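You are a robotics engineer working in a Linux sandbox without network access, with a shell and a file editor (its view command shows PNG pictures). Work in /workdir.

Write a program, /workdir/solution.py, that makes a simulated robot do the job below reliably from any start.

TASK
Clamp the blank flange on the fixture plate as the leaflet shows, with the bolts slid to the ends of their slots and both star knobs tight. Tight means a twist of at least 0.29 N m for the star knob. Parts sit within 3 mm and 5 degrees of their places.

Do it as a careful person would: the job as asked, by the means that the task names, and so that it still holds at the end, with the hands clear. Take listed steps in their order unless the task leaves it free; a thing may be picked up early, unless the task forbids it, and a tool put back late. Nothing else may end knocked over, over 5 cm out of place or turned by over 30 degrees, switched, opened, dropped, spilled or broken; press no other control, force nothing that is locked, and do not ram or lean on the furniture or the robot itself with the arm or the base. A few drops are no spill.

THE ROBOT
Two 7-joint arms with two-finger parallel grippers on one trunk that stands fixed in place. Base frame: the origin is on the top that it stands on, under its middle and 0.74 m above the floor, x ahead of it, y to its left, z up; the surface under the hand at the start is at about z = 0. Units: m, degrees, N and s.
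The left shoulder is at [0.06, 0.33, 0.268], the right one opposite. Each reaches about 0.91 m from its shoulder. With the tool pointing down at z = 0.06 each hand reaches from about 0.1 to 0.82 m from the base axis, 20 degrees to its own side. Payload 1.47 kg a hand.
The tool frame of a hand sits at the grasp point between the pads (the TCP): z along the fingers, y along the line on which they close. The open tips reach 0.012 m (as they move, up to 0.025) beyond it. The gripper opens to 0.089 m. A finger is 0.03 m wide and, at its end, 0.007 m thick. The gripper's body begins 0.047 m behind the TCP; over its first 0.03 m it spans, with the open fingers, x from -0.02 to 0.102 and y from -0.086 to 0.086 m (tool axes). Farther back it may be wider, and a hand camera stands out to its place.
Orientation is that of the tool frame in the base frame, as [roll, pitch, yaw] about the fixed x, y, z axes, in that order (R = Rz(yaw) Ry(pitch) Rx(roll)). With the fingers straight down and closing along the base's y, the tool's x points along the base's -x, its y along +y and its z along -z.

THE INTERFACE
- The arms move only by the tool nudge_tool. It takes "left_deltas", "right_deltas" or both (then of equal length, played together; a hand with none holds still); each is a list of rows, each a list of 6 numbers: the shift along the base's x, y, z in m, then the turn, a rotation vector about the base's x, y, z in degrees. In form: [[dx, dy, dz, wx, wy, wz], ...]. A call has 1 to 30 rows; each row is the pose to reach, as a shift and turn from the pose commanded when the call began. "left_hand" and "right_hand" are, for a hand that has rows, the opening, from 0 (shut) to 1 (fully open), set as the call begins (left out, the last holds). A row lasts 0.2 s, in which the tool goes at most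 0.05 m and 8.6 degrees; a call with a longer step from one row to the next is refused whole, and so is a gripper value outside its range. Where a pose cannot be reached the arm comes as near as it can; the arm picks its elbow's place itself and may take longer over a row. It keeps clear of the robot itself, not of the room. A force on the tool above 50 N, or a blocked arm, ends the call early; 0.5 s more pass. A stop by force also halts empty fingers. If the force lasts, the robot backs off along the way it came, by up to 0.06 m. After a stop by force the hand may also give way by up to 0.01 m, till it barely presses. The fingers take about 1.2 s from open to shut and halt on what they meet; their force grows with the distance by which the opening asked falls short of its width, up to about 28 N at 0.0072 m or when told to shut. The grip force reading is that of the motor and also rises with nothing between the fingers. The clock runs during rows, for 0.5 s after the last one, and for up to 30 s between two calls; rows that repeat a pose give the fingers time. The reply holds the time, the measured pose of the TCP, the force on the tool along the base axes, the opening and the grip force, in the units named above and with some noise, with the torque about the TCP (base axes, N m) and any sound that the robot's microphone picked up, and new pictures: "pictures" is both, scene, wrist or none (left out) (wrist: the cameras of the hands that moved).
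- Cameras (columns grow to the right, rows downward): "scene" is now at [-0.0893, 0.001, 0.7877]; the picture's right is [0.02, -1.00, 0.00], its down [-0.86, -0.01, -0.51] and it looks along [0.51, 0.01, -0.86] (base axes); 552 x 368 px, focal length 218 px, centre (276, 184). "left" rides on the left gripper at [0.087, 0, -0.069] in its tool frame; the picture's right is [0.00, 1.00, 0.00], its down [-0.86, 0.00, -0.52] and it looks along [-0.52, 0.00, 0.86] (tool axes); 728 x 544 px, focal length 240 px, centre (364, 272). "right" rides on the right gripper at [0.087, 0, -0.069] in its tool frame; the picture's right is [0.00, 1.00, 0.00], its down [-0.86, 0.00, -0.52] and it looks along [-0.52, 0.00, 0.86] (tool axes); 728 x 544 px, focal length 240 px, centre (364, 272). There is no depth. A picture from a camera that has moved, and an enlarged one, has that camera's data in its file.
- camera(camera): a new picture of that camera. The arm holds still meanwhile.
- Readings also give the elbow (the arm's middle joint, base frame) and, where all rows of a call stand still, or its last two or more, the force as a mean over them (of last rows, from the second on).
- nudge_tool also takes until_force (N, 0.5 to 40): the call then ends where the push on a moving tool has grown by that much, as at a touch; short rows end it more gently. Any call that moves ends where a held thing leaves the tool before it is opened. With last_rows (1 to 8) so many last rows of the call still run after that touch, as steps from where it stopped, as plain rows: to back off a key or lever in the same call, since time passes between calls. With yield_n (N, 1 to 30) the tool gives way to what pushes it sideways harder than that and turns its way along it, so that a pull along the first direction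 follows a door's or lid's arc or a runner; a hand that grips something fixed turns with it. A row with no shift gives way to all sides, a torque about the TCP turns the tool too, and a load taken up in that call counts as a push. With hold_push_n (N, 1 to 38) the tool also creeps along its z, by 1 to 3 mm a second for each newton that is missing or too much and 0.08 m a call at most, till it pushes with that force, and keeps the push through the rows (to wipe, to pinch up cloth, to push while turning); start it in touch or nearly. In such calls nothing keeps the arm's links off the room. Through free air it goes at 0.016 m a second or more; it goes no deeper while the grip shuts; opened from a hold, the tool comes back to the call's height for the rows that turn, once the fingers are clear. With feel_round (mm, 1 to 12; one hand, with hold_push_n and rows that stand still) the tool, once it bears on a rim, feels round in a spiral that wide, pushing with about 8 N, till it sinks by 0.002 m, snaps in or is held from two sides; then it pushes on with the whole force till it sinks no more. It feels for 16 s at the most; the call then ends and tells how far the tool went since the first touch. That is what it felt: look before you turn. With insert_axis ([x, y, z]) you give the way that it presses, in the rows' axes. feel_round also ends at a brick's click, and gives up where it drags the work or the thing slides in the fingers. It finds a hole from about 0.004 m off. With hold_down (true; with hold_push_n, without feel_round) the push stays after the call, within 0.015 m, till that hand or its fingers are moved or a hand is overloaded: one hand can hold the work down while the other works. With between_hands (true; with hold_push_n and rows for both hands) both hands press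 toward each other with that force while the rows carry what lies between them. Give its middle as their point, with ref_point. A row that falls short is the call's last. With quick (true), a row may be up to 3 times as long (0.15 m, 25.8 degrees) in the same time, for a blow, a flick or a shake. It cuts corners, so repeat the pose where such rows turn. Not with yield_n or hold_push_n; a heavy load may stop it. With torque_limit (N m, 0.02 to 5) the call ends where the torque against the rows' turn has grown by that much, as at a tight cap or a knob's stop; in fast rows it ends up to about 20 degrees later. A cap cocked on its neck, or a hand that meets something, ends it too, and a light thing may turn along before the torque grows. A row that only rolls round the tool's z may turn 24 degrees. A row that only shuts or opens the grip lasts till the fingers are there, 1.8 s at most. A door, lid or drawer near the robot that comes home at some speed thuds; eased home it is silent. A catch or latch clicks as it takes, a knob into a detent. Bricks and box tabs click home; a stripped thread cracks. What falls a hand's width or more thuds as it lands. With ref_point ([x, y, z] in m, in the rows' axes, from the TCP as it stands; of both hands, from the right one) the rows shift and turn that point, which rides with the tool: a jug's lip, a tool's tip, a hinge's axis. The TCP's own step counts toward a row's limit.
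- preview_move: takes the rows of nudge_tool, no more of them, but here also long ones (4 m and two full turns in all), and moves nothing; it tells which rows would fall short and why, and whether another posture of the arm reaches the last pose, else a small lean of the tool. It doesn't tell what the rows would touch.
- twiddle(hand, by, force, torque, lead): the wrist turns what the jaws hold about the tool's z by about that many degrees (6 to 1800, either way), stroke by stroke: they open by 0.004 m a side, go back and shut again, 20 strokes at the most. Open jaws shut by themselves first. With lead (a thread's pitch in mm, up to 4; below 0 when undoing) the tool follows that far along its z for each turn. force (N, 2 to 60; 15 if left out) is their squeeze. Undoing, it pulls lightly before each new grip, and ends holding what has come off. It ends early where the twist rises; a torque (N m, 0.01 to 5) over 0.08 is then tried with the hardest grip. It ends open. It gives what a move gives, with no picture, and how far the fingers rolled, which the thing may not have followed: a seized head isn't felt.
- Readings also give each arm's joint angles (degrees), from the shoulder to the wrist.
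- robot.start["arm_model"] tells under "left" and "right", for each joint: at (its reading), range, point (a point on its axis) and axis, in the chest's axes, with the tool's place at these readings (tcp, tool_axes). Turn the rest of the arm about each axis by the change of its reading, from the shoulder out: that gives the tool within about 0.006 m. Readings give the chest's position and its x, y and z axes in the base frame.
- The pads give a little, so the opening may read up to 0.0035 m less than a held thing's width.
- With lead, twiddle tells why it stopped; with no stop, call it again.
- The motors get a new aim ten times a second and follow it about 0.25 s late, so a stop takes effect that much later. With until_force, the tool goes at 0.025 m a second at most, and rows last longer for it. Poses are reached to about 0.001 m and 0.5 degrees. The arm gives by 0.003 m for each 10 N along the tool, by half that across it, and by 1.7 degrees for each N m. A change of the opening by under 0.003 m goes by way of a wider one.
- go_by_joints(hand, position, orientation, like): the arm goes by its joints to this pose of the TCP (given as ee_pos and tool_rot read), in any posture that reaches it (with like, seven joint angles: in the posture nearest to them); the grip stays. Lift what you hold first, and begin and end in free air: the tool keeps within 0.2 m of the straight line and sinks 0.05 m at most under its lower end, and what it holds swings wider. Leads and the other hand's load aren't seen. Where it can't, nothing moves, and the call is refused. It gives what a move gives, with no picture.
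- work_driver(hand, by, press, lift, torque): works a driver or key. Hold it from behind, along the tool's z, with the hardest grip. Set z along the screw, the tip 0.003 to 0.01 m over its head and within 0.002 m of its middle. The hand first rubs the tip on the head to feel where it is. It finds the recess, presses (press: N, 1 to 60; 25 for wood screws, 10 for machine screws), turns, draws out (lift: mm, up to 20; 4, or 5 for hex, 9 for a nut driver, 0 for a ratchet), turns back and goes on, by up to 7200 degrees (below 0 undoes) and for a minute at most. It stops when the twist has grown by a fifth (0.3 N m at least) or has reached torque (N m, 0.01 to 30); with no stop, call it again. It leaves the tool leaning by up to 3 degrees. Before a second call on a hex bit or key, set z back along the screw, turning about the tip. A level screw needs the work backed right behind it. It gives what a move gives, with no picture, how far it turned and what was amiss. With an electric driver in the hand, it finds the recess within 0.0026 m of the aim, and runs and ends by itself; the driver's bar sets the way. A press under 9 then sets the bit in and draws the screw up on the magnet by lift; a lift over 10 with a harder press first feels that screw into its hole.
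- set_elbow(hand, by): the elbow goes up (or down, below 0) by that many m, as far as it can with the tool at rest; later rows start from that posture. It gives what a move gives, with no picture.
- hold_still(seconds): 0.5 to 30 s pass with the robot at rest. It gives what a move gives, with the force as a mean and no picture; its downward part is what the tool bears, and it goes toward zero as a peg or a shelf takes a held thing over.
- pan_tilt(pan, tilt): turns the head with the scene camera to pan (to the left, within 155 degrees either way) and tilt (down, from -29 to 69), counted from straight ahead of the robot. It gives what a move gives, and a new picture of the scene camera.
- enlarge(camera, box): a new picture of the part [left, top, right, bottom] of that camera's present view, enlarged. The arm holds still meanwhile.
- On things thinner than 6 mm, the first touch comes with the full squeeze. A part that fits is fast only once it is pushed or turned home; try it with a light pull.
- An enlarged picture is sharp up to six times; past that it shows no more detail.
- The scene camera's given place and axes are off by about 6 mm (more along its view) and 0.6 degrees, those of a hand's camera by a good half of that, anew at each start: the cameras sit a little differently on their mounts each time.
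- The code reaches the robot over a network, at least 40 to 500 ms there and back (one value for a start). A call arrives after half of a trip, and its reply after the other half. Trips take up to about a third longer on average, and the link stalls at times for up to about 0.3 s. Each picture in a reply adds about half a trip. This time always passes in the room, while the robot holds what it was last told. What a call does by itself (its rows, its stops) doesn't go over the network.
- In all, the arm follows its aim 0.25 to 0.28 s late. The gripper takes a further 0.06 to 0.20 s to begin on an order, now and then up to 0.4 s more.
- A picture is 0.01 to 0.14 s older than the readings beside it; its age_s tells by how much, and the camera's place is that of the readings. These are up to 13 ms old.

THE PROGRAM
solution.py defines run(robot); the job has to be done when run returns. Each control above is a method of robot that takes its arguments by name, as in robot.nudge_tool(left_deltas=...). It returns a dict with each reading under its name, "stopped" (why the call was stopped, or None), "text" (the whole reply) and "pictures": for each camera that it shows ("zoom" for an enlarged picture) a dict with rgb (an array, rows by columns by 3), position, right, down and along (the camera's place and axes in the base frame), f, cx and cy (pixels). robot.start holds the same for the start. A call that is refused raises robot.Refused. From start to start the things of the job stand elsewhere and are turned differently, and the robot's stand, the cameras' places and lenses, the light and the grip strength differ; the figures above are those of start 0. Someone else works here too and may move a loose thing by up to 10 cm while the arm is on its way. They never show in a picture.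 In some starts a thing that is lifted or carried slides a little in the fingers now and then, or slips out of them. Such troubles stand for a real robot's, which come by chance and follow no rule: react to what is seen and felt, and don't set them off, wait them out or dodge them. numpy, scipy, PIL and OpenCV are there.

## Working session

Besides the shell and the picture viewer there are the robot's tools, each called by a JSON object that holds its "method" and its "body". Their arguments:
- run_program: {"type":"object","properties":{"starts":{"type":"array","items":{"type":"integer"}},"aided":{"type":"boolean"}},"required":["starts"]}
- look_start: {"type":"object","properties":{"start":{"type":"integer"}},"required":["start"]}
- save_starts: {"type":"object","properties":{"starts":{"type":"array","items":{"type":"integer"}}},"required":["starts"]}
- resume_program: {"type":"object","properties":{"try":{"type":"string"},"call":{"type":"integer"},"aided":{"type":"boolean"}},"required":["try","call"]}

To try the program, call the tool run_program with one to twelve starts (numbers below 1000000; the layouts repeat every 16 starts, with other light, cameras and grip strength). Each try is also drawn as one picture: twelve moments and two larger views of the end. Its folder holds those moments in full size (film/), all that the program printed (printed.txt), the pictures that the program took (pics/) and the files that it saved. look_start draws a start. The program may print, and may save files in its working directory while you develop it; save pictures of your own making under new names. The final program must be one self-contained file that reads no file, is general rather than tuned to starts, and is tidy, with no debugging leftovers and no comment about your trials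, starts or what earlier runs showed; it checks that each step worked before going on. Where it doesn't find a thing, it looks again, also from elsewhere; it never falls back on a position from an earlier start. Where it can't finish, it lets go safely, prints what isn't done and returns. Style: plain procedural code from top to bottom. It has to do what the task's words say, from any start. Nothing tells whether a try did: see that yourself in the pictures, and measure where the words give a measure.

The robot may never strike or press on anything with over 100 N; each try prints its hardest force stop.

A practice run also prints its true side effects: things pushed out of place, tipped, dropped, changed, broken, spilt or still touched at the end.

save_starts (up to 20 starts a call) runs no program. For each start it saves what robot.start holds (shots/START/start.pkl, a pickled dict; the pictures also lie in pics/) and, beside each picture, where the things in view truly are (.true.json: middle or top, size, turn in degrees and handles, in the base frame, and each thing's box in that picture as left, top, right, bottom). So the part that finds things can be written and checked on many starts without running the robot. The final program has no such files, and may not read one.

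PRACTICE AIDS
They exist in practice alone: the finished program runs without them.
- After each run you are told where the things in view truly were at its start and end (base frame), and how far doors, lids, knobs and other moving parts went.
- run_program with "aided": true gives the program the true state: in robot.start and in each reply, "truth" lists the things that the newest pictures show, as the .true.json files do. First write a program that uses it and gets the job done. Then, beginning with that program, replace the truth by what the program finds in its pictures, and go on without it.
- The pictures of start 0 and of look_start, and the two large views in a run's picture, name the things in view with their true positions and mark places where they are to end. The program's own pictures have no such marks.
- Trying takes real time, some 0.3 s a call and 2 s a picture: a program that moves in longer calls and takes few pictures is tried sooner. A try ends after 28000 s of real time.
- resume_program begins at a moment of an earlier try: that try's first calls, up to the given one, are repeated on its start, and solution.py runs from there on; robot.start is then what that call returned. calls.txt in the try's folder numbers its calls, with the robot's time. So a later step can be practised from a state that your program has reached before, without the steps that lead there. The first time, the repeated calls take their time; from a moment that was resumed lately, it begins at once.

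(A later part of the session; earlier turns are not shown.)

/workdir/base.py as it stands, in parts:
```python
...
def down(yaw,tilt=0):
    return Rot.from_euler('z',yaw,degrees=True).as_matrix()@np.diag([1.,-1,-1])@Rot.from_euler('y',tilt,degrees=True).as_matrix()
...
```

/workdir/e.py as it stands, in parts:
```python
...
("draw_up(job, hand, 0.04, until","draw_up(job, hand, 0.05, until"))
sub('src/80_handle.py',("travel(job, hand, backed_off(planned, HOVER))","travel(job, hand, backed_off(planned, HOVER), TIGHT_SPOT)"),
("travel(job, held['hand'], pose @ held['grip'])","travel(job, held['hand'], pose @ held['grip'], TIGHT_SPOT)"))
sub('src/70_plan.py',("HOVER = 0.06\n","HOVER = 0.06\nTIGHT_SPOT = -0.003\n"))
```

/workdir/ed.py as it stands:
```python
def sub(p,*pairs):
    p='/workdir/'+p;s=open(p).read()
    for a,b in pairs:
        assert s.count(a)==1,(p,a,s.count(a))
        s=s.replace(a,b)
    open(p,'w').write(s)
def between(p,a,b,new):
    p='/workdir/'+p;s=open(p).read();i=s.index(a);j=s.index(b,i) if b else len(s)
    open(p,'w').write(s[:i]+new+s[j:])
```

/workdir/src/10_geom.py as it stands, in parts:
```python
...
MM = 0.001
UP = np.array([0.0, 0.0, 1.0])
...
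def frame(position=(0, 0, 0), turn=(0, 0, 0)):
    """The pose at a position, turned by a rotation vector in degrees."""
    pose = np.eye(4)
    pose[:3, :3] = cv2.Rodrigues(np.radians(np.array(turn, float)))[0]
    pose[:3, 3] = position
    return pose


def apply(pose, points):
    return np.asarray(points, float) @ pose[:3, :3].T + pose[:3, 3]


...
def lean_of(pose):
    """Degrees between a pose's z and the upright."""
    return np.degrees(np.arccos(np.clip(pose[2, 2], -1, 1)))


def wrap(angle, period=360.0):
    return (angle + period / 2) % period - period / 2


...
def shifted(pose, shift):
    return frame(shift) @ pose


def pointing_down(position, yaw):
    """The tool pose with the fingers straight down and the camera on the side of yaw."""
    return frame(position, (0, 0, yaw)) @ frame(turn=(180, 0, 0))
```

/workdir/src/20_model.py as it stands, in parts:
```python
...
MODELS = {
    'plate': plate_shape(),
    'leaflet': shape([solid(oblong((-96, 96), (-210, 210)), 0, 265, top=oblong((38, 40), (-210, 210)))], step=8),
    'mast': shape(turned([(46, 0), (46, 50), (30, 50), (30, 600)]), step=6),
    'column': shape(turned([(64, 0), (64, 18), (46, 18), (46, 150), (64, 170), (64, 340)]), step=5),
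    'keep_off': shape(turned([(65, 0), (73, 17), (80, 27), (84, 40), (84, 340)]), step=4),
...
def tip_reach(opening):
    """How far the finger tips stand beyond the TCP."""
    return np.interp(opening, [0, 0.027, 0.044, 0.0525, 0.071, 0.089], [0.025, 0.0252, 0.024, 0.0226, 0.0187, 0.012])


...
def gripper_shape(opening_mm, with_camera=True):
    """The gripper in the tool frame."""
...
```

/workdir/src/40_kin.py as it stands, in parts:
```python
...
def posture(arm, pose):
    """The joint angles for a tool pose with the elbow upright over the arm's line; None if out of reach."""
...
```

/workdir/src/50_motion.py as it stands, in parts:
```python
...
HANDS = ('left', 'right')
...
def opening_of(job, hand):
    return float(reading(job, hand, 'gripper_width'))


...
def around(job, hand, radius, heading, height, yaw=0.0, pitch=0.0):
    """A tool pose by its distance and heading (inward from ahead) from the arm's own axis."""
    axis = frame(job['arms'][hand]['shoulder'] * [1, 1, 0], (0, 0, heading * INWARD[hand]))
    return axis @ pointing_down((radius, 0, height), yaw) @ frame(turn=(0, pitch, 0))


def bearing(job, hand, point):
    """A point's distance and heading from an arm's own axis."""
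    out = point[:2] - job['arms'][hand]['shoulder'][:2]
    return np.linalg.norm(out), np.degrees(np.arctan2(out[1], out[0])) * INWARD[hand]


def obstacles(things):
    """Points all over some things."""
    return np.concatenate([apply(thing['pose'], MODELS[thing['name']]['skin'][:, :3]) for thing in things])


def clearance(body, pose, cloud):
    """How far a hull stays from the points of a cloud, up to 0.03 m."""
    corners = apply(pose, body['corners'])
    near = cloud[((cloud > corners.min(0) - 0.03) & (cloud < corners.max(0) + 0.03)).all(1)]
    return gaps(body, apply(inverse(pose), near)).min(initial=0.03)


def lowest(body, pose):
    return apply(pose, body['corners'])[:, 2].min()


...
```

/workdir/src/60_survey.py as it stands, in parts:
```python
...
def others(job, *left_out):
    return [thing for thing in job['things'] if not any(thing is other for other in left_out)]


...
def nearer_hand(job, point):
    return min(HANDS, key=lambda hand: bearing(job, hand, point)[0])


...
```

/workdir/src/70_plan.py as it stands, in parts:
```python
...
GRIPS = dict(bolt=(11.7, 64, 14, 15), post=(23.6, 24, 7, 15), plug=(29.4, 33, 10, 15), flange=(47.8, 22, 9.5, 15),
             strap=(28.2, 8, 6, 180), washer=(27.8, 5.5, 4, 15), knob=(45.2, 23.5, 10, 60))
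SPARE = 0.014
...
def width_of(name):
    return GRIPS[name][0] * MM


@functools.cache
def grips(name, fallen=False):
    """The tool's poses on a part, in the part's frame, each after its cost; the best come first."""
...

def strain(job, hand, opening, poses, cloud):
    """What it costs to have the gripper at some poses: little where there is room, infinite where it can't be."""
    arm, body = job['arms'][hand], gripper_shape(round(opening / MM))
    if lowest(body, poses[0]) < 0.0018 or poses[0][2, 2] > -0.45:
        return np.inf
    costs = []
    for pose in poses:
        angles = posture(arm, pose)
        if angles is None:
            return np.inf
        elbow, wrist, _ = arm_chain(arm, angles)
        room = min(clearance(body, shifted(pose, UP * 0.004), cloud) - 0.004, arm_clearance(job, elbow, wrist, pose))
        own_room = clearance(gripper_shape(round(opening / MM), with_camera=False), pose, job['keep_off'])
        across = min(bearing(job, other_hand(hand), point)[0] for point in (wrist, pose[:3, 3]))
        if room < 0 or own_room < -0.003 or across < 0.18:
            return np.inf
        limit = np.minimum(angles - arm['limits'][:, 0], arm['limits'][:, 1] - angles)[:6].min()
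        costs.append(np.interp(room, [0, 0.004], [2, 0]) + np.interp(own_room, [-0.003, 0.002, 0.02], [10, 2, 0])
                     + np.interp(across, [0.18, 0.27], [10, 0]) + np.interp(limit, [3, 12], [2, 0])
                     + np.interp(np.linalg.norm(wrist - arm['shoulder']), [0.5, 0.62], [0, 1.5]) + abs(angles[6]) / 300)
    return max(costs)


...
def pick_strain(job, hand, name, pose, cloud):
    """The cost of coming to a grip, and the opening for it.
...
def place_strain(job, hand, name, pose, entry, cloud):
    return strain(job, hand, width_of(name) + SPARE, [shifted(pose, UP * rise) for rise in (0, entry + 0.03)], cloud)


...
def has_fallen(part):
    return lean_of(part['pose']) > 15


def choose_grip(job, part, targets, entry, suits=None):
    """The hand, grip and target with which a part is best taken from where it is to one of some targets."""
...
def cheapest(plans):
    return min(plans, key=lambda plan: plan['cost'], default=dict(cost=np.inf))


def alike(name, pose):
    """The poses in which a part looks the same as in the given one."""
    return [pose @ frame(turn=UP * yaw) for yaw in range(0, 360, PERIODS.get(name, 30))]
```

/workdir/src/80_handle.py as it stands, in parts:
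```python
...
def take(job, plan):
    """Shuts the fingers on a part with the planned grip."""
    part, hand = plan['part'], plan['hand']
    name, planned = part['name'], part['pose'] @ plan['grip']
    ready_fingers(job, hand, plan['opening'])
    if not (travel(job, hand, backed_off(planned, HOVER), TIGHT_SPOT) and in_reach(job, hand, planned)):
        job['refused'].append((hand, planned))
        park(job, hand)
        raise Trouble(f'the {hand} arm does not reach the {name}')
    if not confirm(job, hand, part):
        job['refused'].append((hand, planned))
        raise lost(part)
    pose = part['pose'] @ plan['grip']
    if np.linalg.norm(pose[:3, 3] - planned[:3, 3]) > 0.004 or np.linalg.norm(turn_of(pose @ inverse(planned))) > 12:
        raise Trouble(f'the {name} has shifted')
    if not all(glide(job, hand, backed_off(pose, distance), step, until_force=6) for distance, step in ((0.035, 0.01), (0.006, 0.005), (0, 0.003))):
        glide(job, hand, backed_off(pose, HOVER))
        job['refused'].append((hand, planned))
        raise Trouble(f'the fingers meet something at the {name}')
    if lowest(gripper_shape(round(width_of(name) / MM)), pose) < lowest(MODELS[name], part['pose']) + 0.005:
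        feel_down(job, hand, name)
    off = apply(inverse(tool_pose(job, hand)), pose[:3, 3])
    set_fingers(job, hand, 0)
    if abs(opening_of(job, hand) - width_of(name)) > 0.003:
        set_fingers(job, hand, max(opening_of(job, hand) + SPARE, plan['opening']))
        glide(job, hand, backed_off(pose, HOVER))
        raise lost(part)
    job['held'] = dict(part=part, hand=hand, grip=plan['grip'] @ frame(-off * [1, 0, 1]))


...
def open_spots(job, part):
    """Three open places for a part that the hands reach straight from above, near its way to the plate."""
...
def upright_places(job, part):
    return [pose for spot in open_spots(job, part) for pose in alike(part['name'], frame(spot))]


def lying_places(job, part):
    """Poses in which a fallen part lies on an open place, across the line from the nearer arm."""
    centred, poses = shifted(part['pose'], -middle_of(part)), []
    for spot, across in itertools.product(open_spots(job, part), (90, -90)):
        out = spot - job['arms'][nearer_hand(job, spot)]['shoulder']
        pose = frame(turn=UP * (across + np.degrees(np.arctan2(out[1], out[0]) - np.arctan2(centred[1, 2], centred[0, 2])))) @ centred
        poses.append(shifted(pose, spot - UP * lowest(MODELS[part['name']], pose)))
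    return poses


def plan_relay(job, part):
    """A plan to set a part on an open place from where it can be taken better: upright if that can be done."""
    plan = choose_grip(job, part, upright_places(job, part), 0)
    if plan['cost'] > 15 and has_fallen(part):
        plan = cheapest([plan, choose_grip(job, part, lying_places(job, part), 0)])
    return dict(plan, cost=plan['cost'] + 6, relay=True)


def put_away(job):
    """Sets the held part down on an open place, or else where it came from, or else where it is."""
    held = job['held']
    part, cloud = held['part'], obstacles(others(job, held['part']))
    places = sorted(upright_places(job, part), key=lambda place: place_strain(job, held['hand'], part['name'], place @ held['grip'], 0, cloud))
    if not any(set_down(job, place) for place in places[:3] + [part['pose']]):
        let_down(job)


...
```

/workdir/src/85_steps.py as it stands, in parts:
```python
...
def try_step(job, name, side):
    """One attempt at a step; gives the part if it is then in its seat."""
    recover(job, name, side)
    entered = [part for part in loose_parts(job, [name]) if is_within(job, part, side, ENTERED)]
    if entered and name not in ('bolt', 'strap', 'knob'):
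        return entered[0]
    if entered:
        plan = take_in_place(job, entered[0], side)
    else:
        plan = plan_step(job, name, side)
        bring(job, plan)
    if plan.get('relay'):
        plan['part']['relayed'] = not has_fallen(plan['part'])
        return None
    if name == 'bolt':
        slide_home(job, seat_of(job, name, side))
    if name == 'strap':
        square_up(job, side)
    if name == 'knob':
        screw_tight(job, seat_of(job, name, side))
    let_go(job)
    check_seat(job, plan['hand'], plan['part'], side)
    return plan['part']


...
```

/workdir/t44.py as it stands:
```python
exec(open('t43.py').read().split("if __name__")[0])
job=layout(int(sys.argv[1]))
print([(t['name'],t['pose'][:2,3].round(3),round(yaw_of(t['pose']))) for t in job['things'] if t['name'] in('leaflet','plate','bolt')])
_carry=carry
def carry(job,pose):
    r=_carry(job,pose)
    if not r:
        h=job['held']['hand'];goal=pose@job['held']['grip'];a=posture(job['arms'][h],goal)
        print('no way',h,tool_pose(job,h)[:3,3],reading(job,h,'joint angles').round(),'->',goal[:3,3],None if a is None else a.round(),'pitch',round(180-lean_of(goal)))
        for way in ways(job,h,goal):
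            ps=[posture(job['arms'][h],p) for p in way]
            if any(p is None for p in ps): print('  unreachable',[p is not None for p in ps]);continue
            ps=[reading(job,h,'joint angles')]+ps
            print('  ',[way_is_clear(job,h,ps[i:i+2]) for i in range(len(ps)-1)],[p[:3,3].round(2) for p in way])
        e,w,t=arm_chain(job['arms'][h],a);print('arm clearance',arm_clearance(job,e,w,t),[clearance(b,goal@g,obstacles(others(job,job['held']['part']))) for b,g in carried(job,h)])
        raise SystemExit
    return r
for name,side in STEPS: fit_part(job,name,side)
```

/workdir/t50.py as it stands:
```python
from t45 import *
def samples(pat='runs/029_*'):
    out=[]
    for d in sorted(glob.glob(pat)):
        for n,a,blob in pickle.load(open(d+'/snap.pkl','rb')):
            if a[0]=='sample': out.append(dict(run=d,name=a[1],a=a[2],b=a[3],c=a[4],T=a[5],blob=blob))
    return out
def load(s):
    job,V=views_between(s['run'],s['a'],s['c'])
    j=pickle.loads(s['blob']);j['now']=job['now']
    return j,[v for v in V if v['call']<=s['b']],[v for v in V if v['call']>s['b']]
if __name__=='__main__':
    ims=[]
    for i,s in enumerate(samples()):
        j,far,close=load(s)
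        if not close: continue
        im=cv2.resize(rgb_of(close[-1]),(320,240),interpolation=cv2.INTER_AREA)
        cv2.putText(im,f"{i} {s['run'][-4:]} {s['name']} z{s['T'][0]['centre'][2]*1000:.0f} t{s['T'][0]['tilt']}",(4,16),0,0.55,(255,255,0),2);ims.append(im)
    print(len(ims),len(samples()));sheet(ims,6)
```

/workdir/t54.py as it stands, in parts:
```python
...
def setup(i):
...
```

View /workdir/pics/m.png

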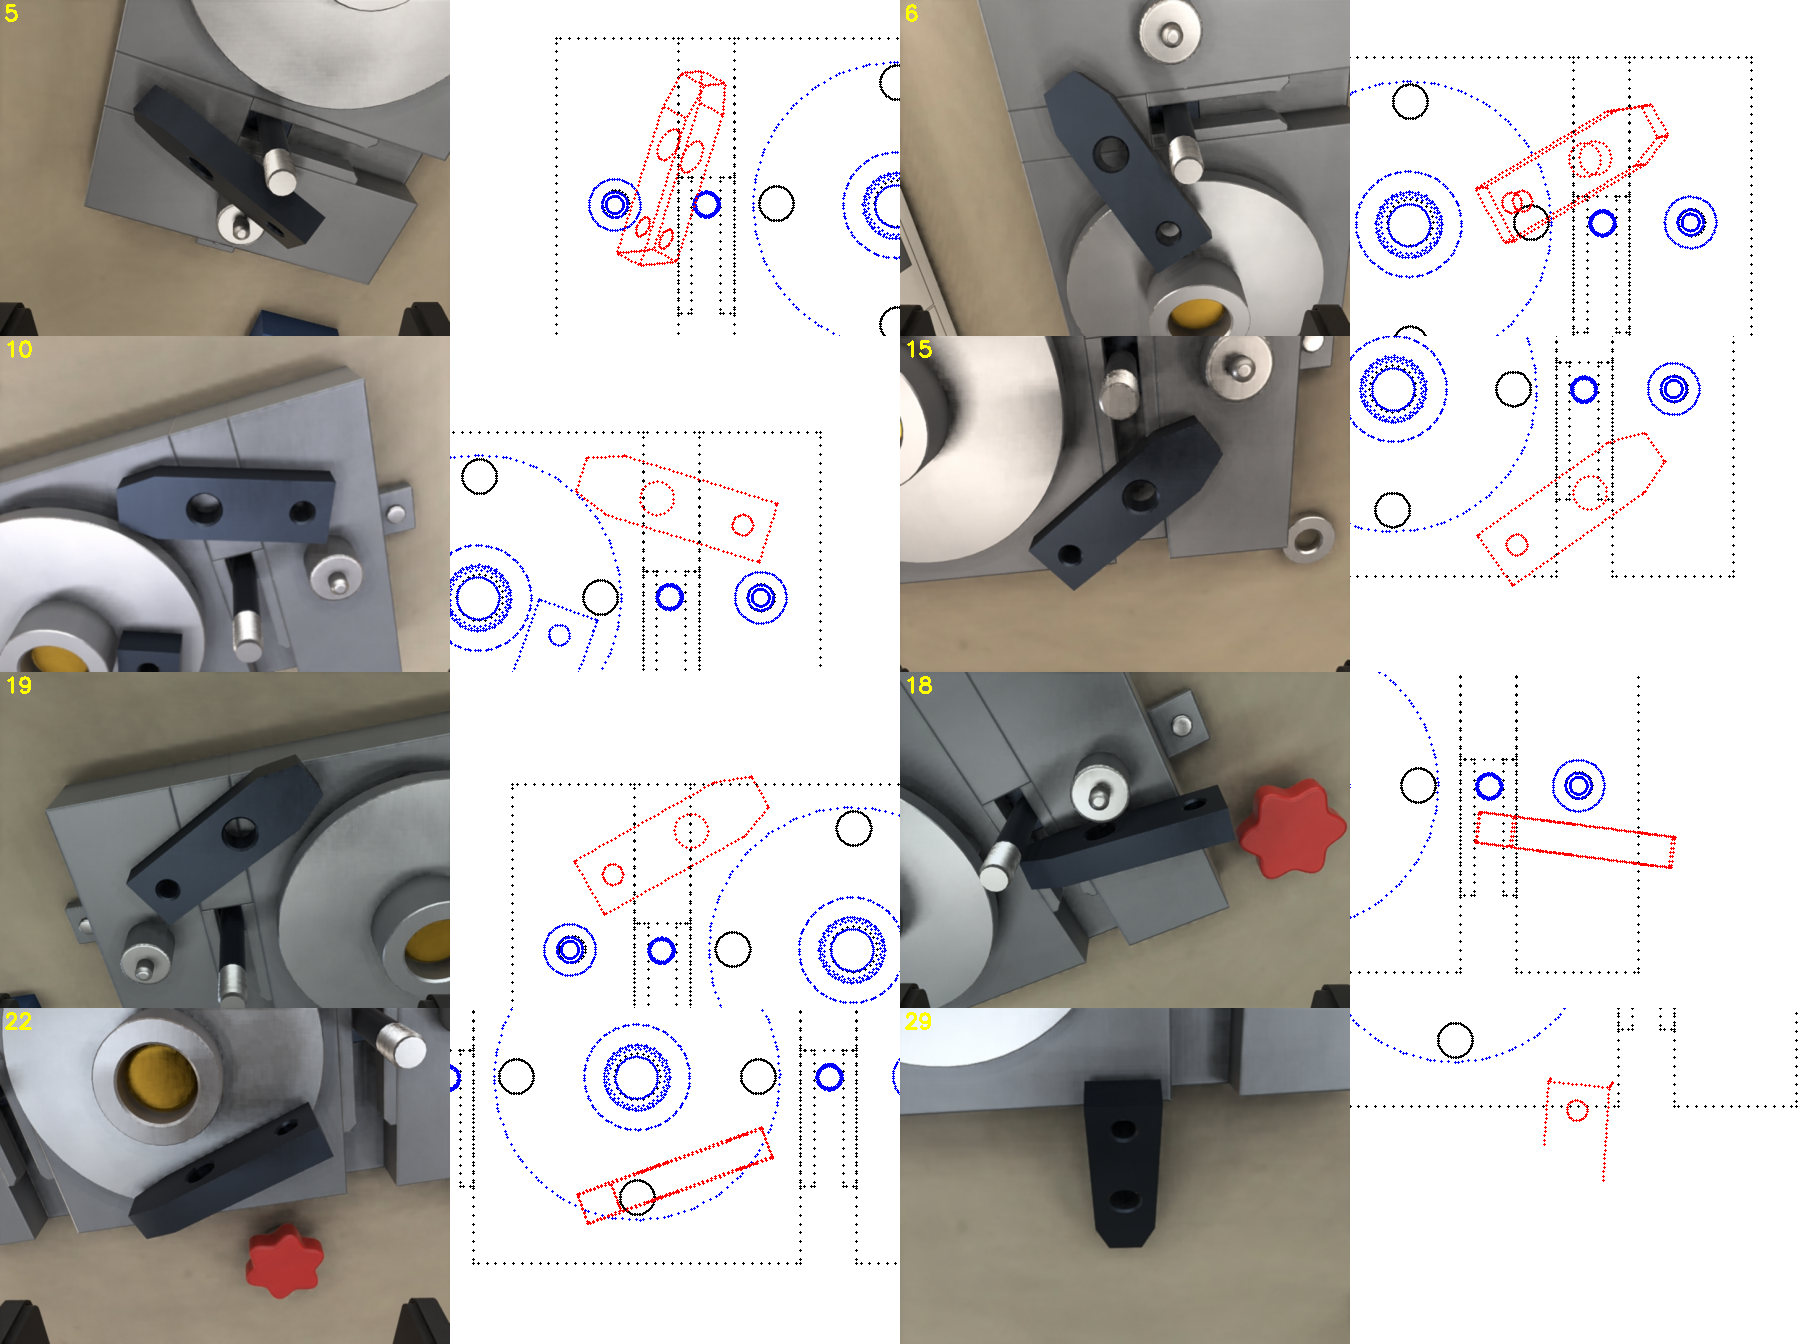

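```bash
cd /workdir; export OMP_NUM_THREADS=1; python3 - <<'E'
from ed import *
between('src/70_plan.py','@functools.cache\ndef grips','def strain','''def both_ways(amounts):
    return sorted({*amounts, *(-amount for amount in amounts)}, key=abs)


@functools.cache
def grips(name, fallen=False):
    """The tool's poses on a part, in the part's frame, each after its cost; the best come first."""
    _, height, depth, step = GRIPS[name]
    pitches, shares, drops, options = [0, 10, 20, 30, 45, 60, 90], [1, 0.5], [0], []
    asides = [0, 10, 18, 26, 34] if name == 'strap' else [0, 10]
    if fallen:
        pitches, shares = pitches + [120, 150], shares + [0.1]
        drops = [0, 20, 40] if name == 'bolt' else drops
        step = 30 if name == 'knob' else step
    for yaw, pitch, aside, share, drop in itertools.product(range(0, 360, step), both_ways(pitches), both_ways(asides), shares, drops):
        pad = np.array([aside * MM, 0, tip_reach(width_of(name)) - depth * share * MM])
        options.append((abs(pitch) / 8 + aside ** 2 / 70 + 3 * (1 - share) + drop / 30,
                        pointing_down(UP * (height - drop) * MM, yaw) @ frame(turn=(0, pitch, 0)) @ frame(-pad)))
    return sorted(options, key=lambda option: option[0])


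''')
sub('src/70_plan.py',("knob=(45.2, 23.5, 10, 60)","knob=(47, 23.5, 10, 60)"))
sub('src/80_handle.py',("if abs(opening_of(job, hand) - width_of(name)) > 0.003:","if abs(opening_of(job, hand) - width_of(name)) > 0.0038:"))
between('src/80_handle.py','def lying_places','def plan_relay','''def lying_places(job, part):
    """Poses in which a fallen part lies on an open place, across the line from the nearer arm; on its side, if it is upside down."""
    model, poses = MODELS[part['name']], []
    rests = alike(part['name'], frame(turn=(90, 0, 0))) if lean_of(part['pose']) > 150 else [part['pose']]
    for spot, across, rest in itertools.product(open_spots(job, part), (90, -90), rests):
        out = spot - job['arms'][nearer_hand(job, spot)]['shoulder']
        pose = frame(turn=UP * (across + np.degrees(np.arctan2(out[1], out[0]) - np.arctan2(rest[1, 2], rest[0, 2])))) @ rest
        poses.append(shifted(pose, spot - apply(pose, model['middle']) * [1, 1, 0] - UP * lowest(model, pose)))
    return poses


''')
E
cat ed.py; sed -n 1,40p src/70_plan.py; time python3 t54.py 4 6 8 10 12 15 17 19 20 23 28 31
```

```text
def sub(p,*pairs):
    p='/workdir/'+p;s=open(p).read()
    for a,b in pairs:
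        assert s.count(a)==1,(p,a,s.count(a))
        s=s.replace(a,b)
    open(p,'w').write(s)
def between(p,a,b,new):
    p='/workdir/'+p;s=open(p).read();i=s.index(a);j=s.index(b,i) if b else len(s)
    open(p,'w').write(s[:i]+new+s[j:])


# ---------------------------------------------------------------- choosing a grip

# In mm and degrees: the width between the pads, the height of the pinch on the part, how far the
# finger tips reach past the pinch, and the step between the tool's yaws on the part.
GRIPS = dict(bolt=(11.7, 64, 14, 15), post=(23.6, 24, 7, 15), plug=(29.4, 33, 10, 15), flange=(47.8, 22, 9.5, 15),
             strap=(28.2, 8, 6, 180), washer=(27.8, 5.5, 4, 15), knob=(47, 23.5, 10, 60))
SPARE = 0.014
HOVER = 0.06
TIGHT_SPOT = -0.003


def width_of(name):
    return GRIPS[name][0] * MM


def both_ways(amounts):
    return sorted({*amounts, *(-amount for amount in amounts)}, key=abs)


@functools.cache
def grips(name, fallen=False):
    """The tool's poses on a part, in the part's frame, each after its cost; the best come first."""
    _, height, depth, step = GRIPS[name]
    pitches, shares, drops, options = [0, 10, 20, 30, 45, 60, 90], [1, 0.5], [0], []
    asides = [0, 10, 18, 26, 34] if name == 'strap' else [0, 10]
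    if fallen:
        pitches, shares = pitches + [120, 150], shares + [0.1]
        drops = [0, 20, 40] if name == 'bolt' else drops
        step = 30 if name == 'knob' else step
    for yaw, pitch, aside, share, drop in itertools.product(range(0, 360, step), both_ways(pitches), both_ways(asides), shares, drops):
        pad = np.array([aside * MM, 0, tip_reach(width_of(name)) - depth * share * MM])
        options.append((abs(pitch) / 8 + aside ** 2 / 70 + 3 * (1 - share) + drop / 30,
                        pointing_down(UP * (height - drop) * MM, yaw) @ frame(turn=(0, pitch, 0)) @ frame(-pad)))
    return sorted(options, key=lambda option: option[0])


def strain(job, hand, opening, poses, cloud):
    """What it costs to have the gripper at some poses: little where there is room, infinite where it can't be."""
4 knob 88 [-200.   62.   22.] cost 14.7 left open 61 pitch 30 pick lean 58 place lean 30 to 0 tcp [-0. 18. 35.] 1s
6 strap 20 [ 25. -75.  57.] cost 19.9 left open 42 pitch 10 pick lean 11 place lean 10 to 0 tcp [22.  0. 31.] 14s
8 knob 56 [ 99. 269.  18.] cost 8.2 left open 61 pitch 0 pick lean 56 place lean 0 to 0 tcp [-0.  0. 37.] 0s
10 strap 0 [ 43. -89.  41.] inf 25s
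12 knob 180 [-29. 202.  15.] inf 3s
15 strap 0 [-52. -83.  41.] cost 32.2 left open 42 pitch 45 pick lean 45 place lean 45 to 0 tcp [-8.  0. 48.] 18s
17 knob 180 [107. 129.  15.] inf 4s
19 strap 0 [50. 81. 41.] cost 16.9 left open 42 pitch 30 pick lean 30 place lean 30 to 0 tcp [-6.  0. 34.] 10s
20 knob 180 [-137.  162.   15.] inf 3s
23 knob 89 [  96. -137.   22.] cost 20.1 right open 61 pitch 90 pick lean 3 place lean 3 to 89 tcp [ 0. 14. 24.] 7s
28 knob 180 [ 120. -166.   15.] inf 3s
31 knob 180 [107.  89.  15.] inf 4s
real	1m38.224s
user	1m36.846s
sys	0m0.815s
```

```bash
cd /workdir; export OMP_NUM_THREADS=1; cat > t56.py <<'E'
from t54 import *
for i in (12,20,31):
    j,part=setup(i);here=obstacles(j['things']);there=obstacles(others(j,part));L=lying_places(j,part)
    print(i,part['pose'][:3,3],lowest(MODELS['knob'],part['pose']))
    n=0
    for cost,g in grips('knob',True):
        pose=part['pose']@g
        if pose[2,2]>-0.45: continue
        low=lowest(gripper_shape(61),pose)
        if low<0.0018: continue
        for h in HANDS:
            c,o=pick_strain(j,h,'knob',pose,here)
            if c<np.inf:
                pl=[place_strain(j,h,'knob',t@g,0,there) for t in L]
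                print(h,f'pitch {180-lean_of(g):.0f} low {low*1000:.1f} pick {c:.1f} place {min(pl):.1f}',(g[:3,3]*1000).round(), [round(180-lean_of(t@g)) for t in L[:6]])
            else: n+=1
    print('rejected',n)
E
python3 t56.py | head -70
```

```text
12 [0.3115 0.2715 0.0296] 0.0003999999999999976
left pitch 150 low 5.1 pick 2.0 place inf [ 0.  3. -1.] [60, 76, 104, 120, 104, 76]
right pitch 150 low 5.1 pick 3.0 place inf [ 0.  3. -1.] [60, 76, 104, 120, 104, 76]
left pitch 150 low 5.1 pick 2.8 place inf [ 0. -3. -1.] [120, 104, 76, 60, 76, 104]
left pitch 150 low 5.1 pick 2.3 place inf [-0. -3. -1.] [120, 104, 76, 60, 76, 104]
rejected 68
20 [0.203  0.132  0.0296] 0.0003999999999999976
right pitch 120 low 2.6 pick 6.9 place inf [-14.   0.   4.] [90, 139, 139, 90, 41, 41]
left pitch 150 low 5.1 pick 0.5 place inf [ 3. -0. -1.] [90, 64, 64, 90, 116, 116]
right pitch 150 low 5.1 pick 3.1 place inf [ 3. -0. -1.] [90, 64, 64, 90, 116, 116]
right pitch 150 low 5.1 pick 5.0 place inf [-3. -0. -1.] [90, 116, 116, 90, 64, 64]
right pitch 150 low 5.1 pick 4.1 place inf [ 2.  1. -1.] [76, 60, 76, 104, 120, 104]
right pitch 150 low 5.1 pick 3.0 place inf [ 1.  2. -1.] [64, 64, 90, 116, 116, 90]
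left pitch 150 low 5.1 pick 1.4 place inf [-1.  2. -1.] [64, 90, 116, 116, 90, 64]
left pitch 150 low 5.1 pick 2.9 place inf [ 1. -2. -1.] [116, 90, 64, 64, 90, 116]
right pitch 150 low 5.1 pick 6.2 place inf [ 1. -2. -1.] [116, 90, 64, 64, 90, 116]
left pitch 150 low 5.1 pick 1.4 place inf [-2.  1. -1.] [76, 104, 120, 104, 76, 60]
right pitch 150 low 5.1 pick 4.2 place inf [-2.  1. -1.] [76, 104, 120, 104, 76, 60]
left pitch 150 low 5.1 pick 1.0 place inf [ 2. -1. -1.] [104, 76, 60, 76, 104, 120]
right pitch 150 low 5.1 pick 4.0 place inf [ 2. -1. -1.] [104, 76, 60, 76, 104, 120]
right pitch 150 low 5.1 pick 5.2 place inf [-3.  0. -1.] [90, 116, 116, 90, 64, 64]
left pitch 150 low 5.1 pick 1.2 place inf [-0.  3. -1.] [60, 76, 104, 120, 104, 76]
left pitch 150 low 5.1 pick 2.4 place inf [ 1. -2. -1.] [116, 90, 64, 64, 90, 116]
left pitch 150 low 5.1 pick 1.0 place inf [-1.  2. -1.] [64, 90, 116, 116, 90, 64]
left pitch 150 low 5.1 pick 1.4 place inf [ 2. -1. -1.] [104, 76, 60, 76, 104, 120]
right pitch 150 low 5.1 pick 4.5 place inf [ 2. -1. -1.] [104, 76, 60, 76, 104, 120]
left pitch 150 low 5.1 pick 1.1 place inf [-2.  1. -1.] [76, 104, 120, 104, 76, 60]
right pitch 150 low 5.1 pick 4.0 place inf [-2.  1. -1.] [76, 104, 120, 104, 76, 60]
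rejected 51
31 [0.4475 0.0585 0.0296] 0.0003999999999999976
rejected 72
```

```bash
cd /workdir; export OMP_NUM_THREADS=1; cat > t57.py <<'E'
from t54 import *
j,part=setup(20)
j['things']=[t for t in j['things'] if t['name'] in('mast','column','plate','leaflet')]
for name,turn in (('knob',(90,0,0)),('post',(0,90,0)),('bolt',(0,94.9,0))):
  for r in (0.28,0.38,0.49):
    spot=around(j,'right',r,-15,0)[:3,3];o=[]
    for d in (0,45,90,135,180,-135,-90,-45):
        rest=frame(turn=turn);out=spot-j['arms']['right']['shoulder'];model=MODELS[name]
        pose=frame(turn=UP*(d+np.degrees(np.arctan2(out[1],out[0])-np.arctan2(rest[1,2],rest[0,2]))))@rest
        pose=shifted(pose,spot-apply(pose,model['middle'])*[1,1,0]-UP*lowest(model,pose))
        p=dict(name=name,pose=pose);jj=dict(j,things=j['things']+[p])
        c=choose_grip(jj,p,upright_places(jj,p),0)['cost']
        s=''
        if name=='knob':
            s=min(place_strain(jj,'right',name,pose@g,0,obstacles(j['things'])) for _,g in grips(name,True) if abs(180-lean_of(g)-150)<1 and abs((pose@g)[2,1])<0.01);s=f'/{s:.0f}'
        o.append(f'{d}:{c:.1f}{s}')
    print(name,r,' '.join(o),flush=True)
E
time python3 t57.py
```

```text
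knob 0.28 0:9.2/inf 45:9.2/inf 90:5.5/1 135:11.1/inf 180:22.3/inf -135:11.1/inf -90:5.5/1 -45:9.2/inf
knob 0.38 0:9.2/inf 45:9.2/1 90:5.5/1 135:8.4/1 180:17.1/inf -135:8.4/inf -90:5.5/1 -45:5.9/1
knob 0.49 0:10.0/inf 45:9.6/1 90:inf/0 135:5.5/2 180:17.1/inf -135:5.5/inf -90:5.4/inf -45:9.6/1
post 0.28 0:11.0 45:11.1 90:6.1 135:15.3 180:27.0 -135:15.2 -90:6.1 -45:11.1
post 0.38 0:11.1 45:11.1 90:6.0 135:11.2 180:inf -135:11.2 -90:6.0 -45:6.6
post 0.49 0:12.0 45:11.5 90:inf 135:6.1 180:15.3 -135:6.1 -90:6.0 -45:11.5
bolt 0.28 0:12.5 45:12.6 90:10.8 135:11.7 180:inf -135:11.6 -90:10.8 -45:12.6
bolt 0.38 0:12.6 45:13.3 90:10.7 135:10.7 180:inf -135:10.7 -90:10.7 -45:10.9
bolt 0.49 0:13.8 45:13.4 90:inf 135:10.7 180:inf -135:10.7 -90:10.6 -45:12.5
real	1m15.599s
user	1m11.193s
sys	0m1.535s
```

```bash
cd /workdir; export OMP_NUM_THREADS=1; cat > t56.py <<'E'
from t54 import *
for i in (12,20):
    j,part=setup(i);here=obstacles(j['things']);there=obstacles(others(j,part));L=lying_places(j,part)
    print(i,[(s.round(2),nearer_hand(j,s),round(bearing(j,nearer_hand(j,s),s)[0],2)) for s in open_spots(j,part)])
    for cost,g in grips('knob',True):
        pose=part['pose']@g
        if pose[2,2]>-0.45 or lowest(gripper_shape(61),pose)<0.0018: continue
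        for h in ('left',):
            c,o=pick_strain(j,h,'knob',pose,here)
            ts=[t@g for t in L if (t@g)[2,2]<-0.45]
            if ts: print(h,f'pick {c:.1f} camera z {pose[2,0]:.2f}',[(round(lowest(gripper_shape(61),t)*1000),posture(j['arms'][h],t) is not None,round(clearance(gripper_shape(61),t,there)*1000)) for t in ts])
E
python3 t56.py | head -70
```

```text
12 [(array([ 0.42,  0.31, -0.  ]), 'left', np.float64(0.36)), (array([0.42, 0.35, 0.  ]), 'left', np.float64(0.36)), (array([0.14, 0.07, 0.  ]), 'left', np.float64(0.27))]
left pick inf camera z 0.87 [(-6, True, -7), (-6, True, 0), (-6, True, 30), (-6, True, 30), (-6, True, -7), (-6, True, 5), (-6, True, 30), (-6, True, 30), (-6, True, -16), (-6, True, -16), (-6, True, -15), (-6, True, -9)]
left pick inf camera z 0.87 [(11, True, -1), (11, True, 30), (11, True, -1), (11, True, 30), (11, True, -25), (11, True, -8)]
left pick inf camera z 0.87 [(-6, True, -7), (-6, True, 0), (-6, True, 30), (-6, True, 30), (-6, True, -7), (-6, True, 5), (-6, True, 30), (-6, True, 30), (-6, True, -16), (-6, True, -16), (-6, True, -15), (-6, True, -9)]
left pick inf camera z 0.87 [(11, True, -1), (11, True, 30), (11, True, -1), (11, True, 30), (11, True, -25), (11, True, -8)]
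left pick inf camera z 0.87 [(-6, True, 0), (-6, True, -7), (-6, True, 30), (-6, True, 30), (-6, True, 5), (-6, True, -7), (-6, True, 30), (-6, True, 30), (-6, True, -16), (-6, True, -16), (-6, True, -9), (-6, True, -15)]
left pick inf camera z 0.87 [(11, True, -1), (11, True, 30), (11, True, -1), (11, True, 30), (11, True, -25), (11, True, -8)]
left pick inf camera z 0.87 [(-6, True, -7), (-6, True, 0), (-6, True, 30), (-6, True, 30), (-6, True, -7), (-6, True, 5), (-6, True, 30), (-6, True, 30), (-6, True, -16), (-6, True, -16), (-6, True, -15), (-6, True, -9)]
left pick inf camera z 0.87 [(11, True, -1), (11, True, 30), (11, True, -1), (11, True, 30), (11, True, -25), (11, True, -8)]
left pick inf camera z 0.87 [(-6, True, -7), (-6, True, 0), (-6, True, 30), (-6, True, 30), (-6, True, -7), (-6, True, 5), (-6, True, 30), (-6, True, 30), (-6, True, -16), (-6, True, -16), (-6, True, -15), (-6, True, -9)]
left pick inf camera z 0.87 [(11, True, -1), (11, True, 30), (11, True, -1), (11, True, 30), (11, True, -25), (11, True, -8)]
left pick inf camera z 0.87 [(-6, True, -7), (-6, True, 0), (-6, True, 30), (-6, True, 30), (-6, True, -7), (-6, True, 5), (-6, True, 30), (-6, True, 30), (-6, True, -16), (-6, True, -16), (-6, True, -15), (-6, True, -9)]
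left pick inf camera z 0.87 [(11, True, -1), (11, True, 30), (11, True, -1), (11, True, 30), (11, True, -25), (11, True, -8)]
left pick inf camera z 0.50 [(-47, True, -9), (-47, True, 30), (-47, True, -4), (-47, True, 30), (-47, True, -35), (-47, True, -9)]
left pick inf camera z -0.50 [(1, True, -13), (1, True, 30), (1, True, -5), (1, True, 30), (1, False, -35), (1, False, -12)]
left pick 2.0 camera z 0.50 [(-47, True, -9), (-47, True, 30), (-47, True, -4), (-47, True, 30), (-47, True, -35), (-47, True, -9)]
left pick 2.8 camera z -0.50 [(1, True, -13), (1, True, 30), (1, True, -5), (1, True, 30), (1, False, -35), (1, False, -12)]
left pick inf camera z 0.50 [(-47, True, -9), (-47, True, 30), (-47, True, -4), (-47, True, 30), (-47, True, -35), (-47, True, -9)]
left pick inf camera z -0.50 [(1, True, -13), (1, True, 30), (1, True, -5), (1, True, 30), (1, False, -35), (1, False, -12)]
left pick inf camera z 0.50 [(-47, True, -9), (-47, True, 30), (-47, True, -4), (-47, True, 30), (-47, True, -35), (-47, True, -9)]
left pick inf camera z -0.50 [(1, True, -13), (1, True, 30), (1, True, -5), (1, True, 30), (1, False, -35), (1, False, -12)]
left pick 2.3 camera z 0.50 [(-47, True, -9), (-47, True, 30), (-47, True, -4), (-47, True, 30), (-47, True, -35), (-47, True, -9)]
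left pick inf camera z -0.50 [(1, True, -13), (1, True, 30), (1, True, -5), (1, True, 30), (1, False, -35), (1, False, -12)]
left pick inf camera z 0.50 [(-47, True, -9), (-47, True, 30), (-47, True, -4), (-47, True, 30), (-47, True, -35), (-47, True, -9)]
left pick inf camera z -0.50 [(1, True, -13), (1, True, 30), (1, True, -5), (1, True, 30), (1, False, -35), (1, False, -12)]
20 [(array([0.14, 0.05, 0.  ]), 'left', np.float64(0.29)), (array([ 0.14, -0.03,  0.  ]), 'right', np.float64(0.31)), (array([ 0.42,  0.21, -0.  ]), 'left', np.float64(0.38))]
left pick inf camera z 0.87 [(-6, True, -18), (-6, True, -18), (-6, True, -6), (-6, True, -7), (-6, True, -8), (-6, True, -16), (-6, False, -17), (-6, True, -17), (-6, True, -16), (-6, True, -16), (-6, True, 30), (-6, True, 30)]
left pick inf camera z 0.87 [(11, True, -33), (11, True, -2), (11, True, -11), (11, True, -38), (11, True, -13), (11, True, 30)]
left pick inf camera z 0.87 [(-6, True, -18), (-6, True, -18), (-6, True, -6), (-6, True, -7), (-6, True, -8), (-6, True, -16), (-6, False, -17), (-6, True, -17), (-6, True, -16), (-6, True, -16), (-6, True, 30), (-6, True, 30)]
left pick inf camera z 0.87 [(11, True, -33), (11, True, -2), (11, True, -11), (11, True, -38), (11, True, -13), (11, True, 30)]
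left pick inf camera z 0.87 [(-6, True, -18), (-6, True, -18), (-6, True, -7), (-6, True, -6), (-6, True, -16), (-6, True, -8), (-6, True, -17), (-6, False, -17), (-6, True, -16), (-6, True, -16), (-6, True, 30), (-6, True, 30)]
left pick inf camera z 0.87 [(11, True, -33), (11, True, -2), (11, True, -11), (11, True, -38), (11, True, -13), (11, True, 30)]
left pick inf camera z 0.87 [(-6, True, -18), (-6, True, -18), (-6, True, -6), (-6, True, -7), (-6, True, -8), (-6, True, -16), (-6, False, -17), (-6, True, -17), (-6, True, -16), (-6, True, -16), (-6, True, 30), (-6, True, 30)]
left pick inf camera z 0.87 [(11, True, -33), (11, True, -2), (11, True, -11), (11, True, -38), (11, True, -13), (11, True, 30)]
left pick inf camera z 0.87 [(-6, True, -18), (-6, True, -18), (-6, True, -6), (-6, True, -7), (-6, True, -8), (-6, True, -16), (-6, False, -17), (-6, True, -17), (-6, True, -16), (-6, True, -16), (-6, True, 30), (-6, True, 30)]
left pick inf camera z 0.87 [(11, True, -33), (11, True, -2), (11, True, -11), (11, True, -38), (11, True, -13), (11, True, 30)]
left pick inf camera z 0.87 [(-6, True, -18), (-6, True, -18), (-6, True, -6), (-6, True, -7), (-6, True, -8), (-6, True, -16), (-6, False, -17), (-6, True, -17), (-6, True, -16), (-6, True, -16), (-6, True, 30), (-6, True, 30)]
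left pick inf camera z 0.87 [(11, True, -33), (11, True, -2), (11, True, -11), (11, True, -38), (11, True, -13), (11, True, 30)]
left pick inf camera z 0.50 [(-47, True, -37), (-47, True, -9), (-47, True, -9), (-47, True, -35), (-47, True, -20), (-47, True, 30)]
left pick inf camera z -0.50 [(1, True, -37), (1, True, -12), (1, True, -12), (1, True, -35), (1, True, -20), (1, True, 30)]
left pick inf camera z 0.50 [(-47, True, -37), (-47, True, -9), (-47, True, -9), (-47, True, -35), (-47, True, -20), (-47, True, 30)]
left pick inf camera z -0.50 [(1, True, -37), (1, True, -12), (1, True, -12), (1, True, -35), (1, True, -20), (1, True, 30)]
left pick 1.4 camera z 0.50 [(-47, True, -37), (-47, True, -9), (-47, True, -9), (-47, True, -35), (-47, True, -20), (-47, True, 30)]
left pick 1.0 camera z -0.50 [(1, True, -37), (1, True, -12), (1, True, -12), (1, True, -35), (1, True, -20), (1, True, 30)]
left pick inf camera z 0.50 [(-47, True, -37), (-47, True, -9), (-47, True, -9), (-47, True, -35), (-47, True, -20), (-47, True, 30)]
left pick inf camera z -0.50 [(1, True, -37), (1, True, -12), (1, True, -12), (1, True, -35), (1, True, -20), (1, True, 30)]
left pick inf camera z 0.50 [(-47, True, -37), (-47, True, -9), (-47, True, -9), (-47, True, -35), (-47, True, -20), (-47, True, 30)]
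left pick 1.2 camera z -0.50 [(1, True, -37), (1, True, -12), (1, True, -12), (1, True, -35), (1, True, -20), (1, True, 30)]
left pick 1.4 camera z 0.50 [(-47, True, -37), (-47, True, -9), (-47, True, -9), (-47, True, -35), (-47, True, -20), (-47, True, 30)]
left pick 1.1 camera z -0.50 [(1, True, -37), (1, True, -12), (1, True, -12), (1, True, -35), (1, True, -20), (1, True, 30)]
```

```bash
cd /workdir; export OMP_NUM_THREADS=1; python3 - <<'E'
from ed import *
sub('src/70_plan.py',("pitches + [120, 150]","pitches + [135, 150, 165]"))
sub('src/80_handle.py',("frame(turn=(90, 0, 0))) if lean_of","frame(turn=(105, 0, 0))) if lean_of"))
E
time python3 t54.py 12 17 20 28 31
```

```text
12 knob 180 [-29. 202.  15.] cost 29.4 left open 61 pitch 135 pick lean 45 place lean 30 to 105 tcp [-0. -9.  1.] 11s
17 knob 180 [107. 129.  15.] inf 13s
20 knob 180 [-137.  162.   15.] cost 29.7 left open 61 pitch 135 pick lean 45 place lean 30 to 105 tcp [ 8. -4.  1.] 9s
28 knob 180 [ 120. -166.   15.] cost 31.5 right open 61 pitch 165 pick lean 15 place lean 60 to 105 tcp [-0.  6.  2.] 13s
31 knob 180 [107.  89.  15.] inf 16s
real	1m4.915s
user	1m3.409s
sys	0m0.614s
```

```bash
cd /workdir; export OMP_NUM_THREADS=1; python3 - <<'E'
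from ed import *
sub('src/70_plan.py',("pitches + [135, 150, 165]","pitches + [135, 150, 165, 180]"),("abs(pitch) / 8 +","abs(wrap(pitch, 180)) / 8 +"))
between('src/80_handle.py','def lying_places','def put_away','''def lying_places(job, part, rests):
    """Poses in which a part lies on an open place in some ways, across the line from the nearer arm."""
    model, poses = MODELS[part['name']], []
    for spot, across, rest in itertools.product(open_spots(job, part), (90, -90), rests):
        out = spot - job['arms'][nearer_hand(job, spot)]['shoulder']
        pose = frame(turn=UP * (across + np.degrees(np.arctan2(out[1], out[0]) - np.arctan2(rest[1, 2], rest[0, 2])))) @ rest
        poses.append(shifted(pose, spot - apply(pose, model['middle']) * [1, 1, 0] - UP * lowest(model, pose)))
    return poses


def plan_relay(job, part):
    """A plan to set a part on an open place from where it can be taken better.

    If that can be done it is set upright; if it is upside down, it is first tipped so far that it comes to lie on its side."""
    on_its_side = alike(part['name'], frame(turn=(105, 0, 0)))
    plan = choose_grip(job, part, lying_places(job, part, on_its_side) if lean_of(part['pose']) > 150 else upright_places(job, part), 0)
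    if plan['cost'] > 15 and has_fallen(part):
        plan = cheapest([plan, choose_grip(job, part, lying_places(job, part, [part['pose']]), 0)])
    return dict(plan, cost=plan['cost'] + 6, relay=True)


''')
sub('src/85_steps.py',("""        plan['part']['relayed'] = not has_fallen(plan['part'])
""","""        plan['part']['lost' if has_fallen(plan['part']) else 'relayed'] = True
"""))
E
time python3 t54.py 12 17 20 28 31 4 8 13 23
```

```text
12 knob 180 [-29. 202.  15.] cost 14.2 left open 61 pitch 165 pick lean 15 place lean 60 to 105 tcp [ 0. -6.  2.] 13s
17 knob 180 [107. 129.  15.] cost 8.7 left open 61 pitch 180 pick lean 0 place lean 0 to 180 tcp [ 0. -0.  5.] 19s
20 knob 180 [-137.  162.   15.] cost 12.8 left open 61 pitch 165 pick lean 15 place lean 60 to 105 tcp [5. 3. 2.] 14s
28 knob 180 [ 120. -166.   15.] cost 12.8 right open 61 pitch 165 pick lean 15 place lean 60 to 105 tcp [-0.  6.  2.] 13s
31 knob 180 [107.  89.  15.] cost 13.9 right open 61 pitch 165 pick lean 15 place lean 15 to 180 tcp [ 6. -0.  2.] 32s
4 knob 88 [-200.   62.   22.] cost 14.7 left open 61 pitch 30 pick lean 58 place lean 30 to 0 tcp [-0. 18. 35.] 2s
8 knob 56 [ 99. 269.  18.] cost 8.2 left open 61 pitch 0 pick lean 56 place lean 0 to 0 tcp [-0.  0. 37.] 0s
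13 post 89 [ 59. -34.  46.] cost 18.3 right open 38 pitch 60 pick lean 29 place lean 60 to 0 tcp [-16.   0.  33.] 12s
23 knob 89 [  96. -137.   22.] cost 20.1 right open 61 pitch 90 pick lean 3 place lean 3 to 89 tcp [ 0. 14. 24.] 6s
real	1m56.564s
user	1m54.293s
sys	0m0.776s
```

```bash
cd /workdir; export OMP_NUM_THREADS=1; grep -n "width_of\|grips(" src/*.py devtail.py drop*.py t43.py t44.py | cut -c1-190
```

```text
src/50_motion.py:261:    if 'left the tool' in str(job['now'].get('stopped')) or opening_of(job, held['hand']) < width_of(held['part']['name']) - 0.005:
src/70_plan.py:14:def width_of(name):
src/70_plan.py:23:def grips(name, fallen=False):
src/70_plan.py:33:        pad = np.array([aside * MM, 0, tip_reach(width_of(name)) - depth * share * MM])
src/70_plan.py:71:    usual, narrow = width_of(name) + SPARE, width_of(name) + 0.006
src/70_plan.py:83:    return strain(job, hand, width_of(name) + SPARE, [shifted(pose, UP * rise) for rise in (0, entry + 0.03)], cloud)
src/70_plan.py:99:    for (cost, grip), hand in itertools.product(grips(name, has_fallen(part)), HANDS):
src/80_handle.py:26:    if opening_of(job, hand) > width_of(name) + SPARE + 0.003:
src/80_handle.py:27:        set_fingers(job, hand, width_of(name) + SPARE)
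src/80_handle.py:50:    if lowest(gripper_shape(round(width_of(name) / MM)), pose) < lowest(MODELS[name], part['pose']) + 0.005:
src/80_handle.py:54:    if abs(opening_of(job, hand) - width_of(name)) > 0.0038:
src/80_handle.py:144:    set_fingers(job, hand, width_of(part['name']) + SPARE)
src/85_steps.py:111:    last_height = seat[2, 3] + grips('knob')[0][1][2, 3]
src/85_steps.py:132:        job['held'] = dict(held, grip=grips('knob')[0][1])
t43.py:22:def confirm(job,hand,part): job['robot'].want=width_of(part['name']);return True
```

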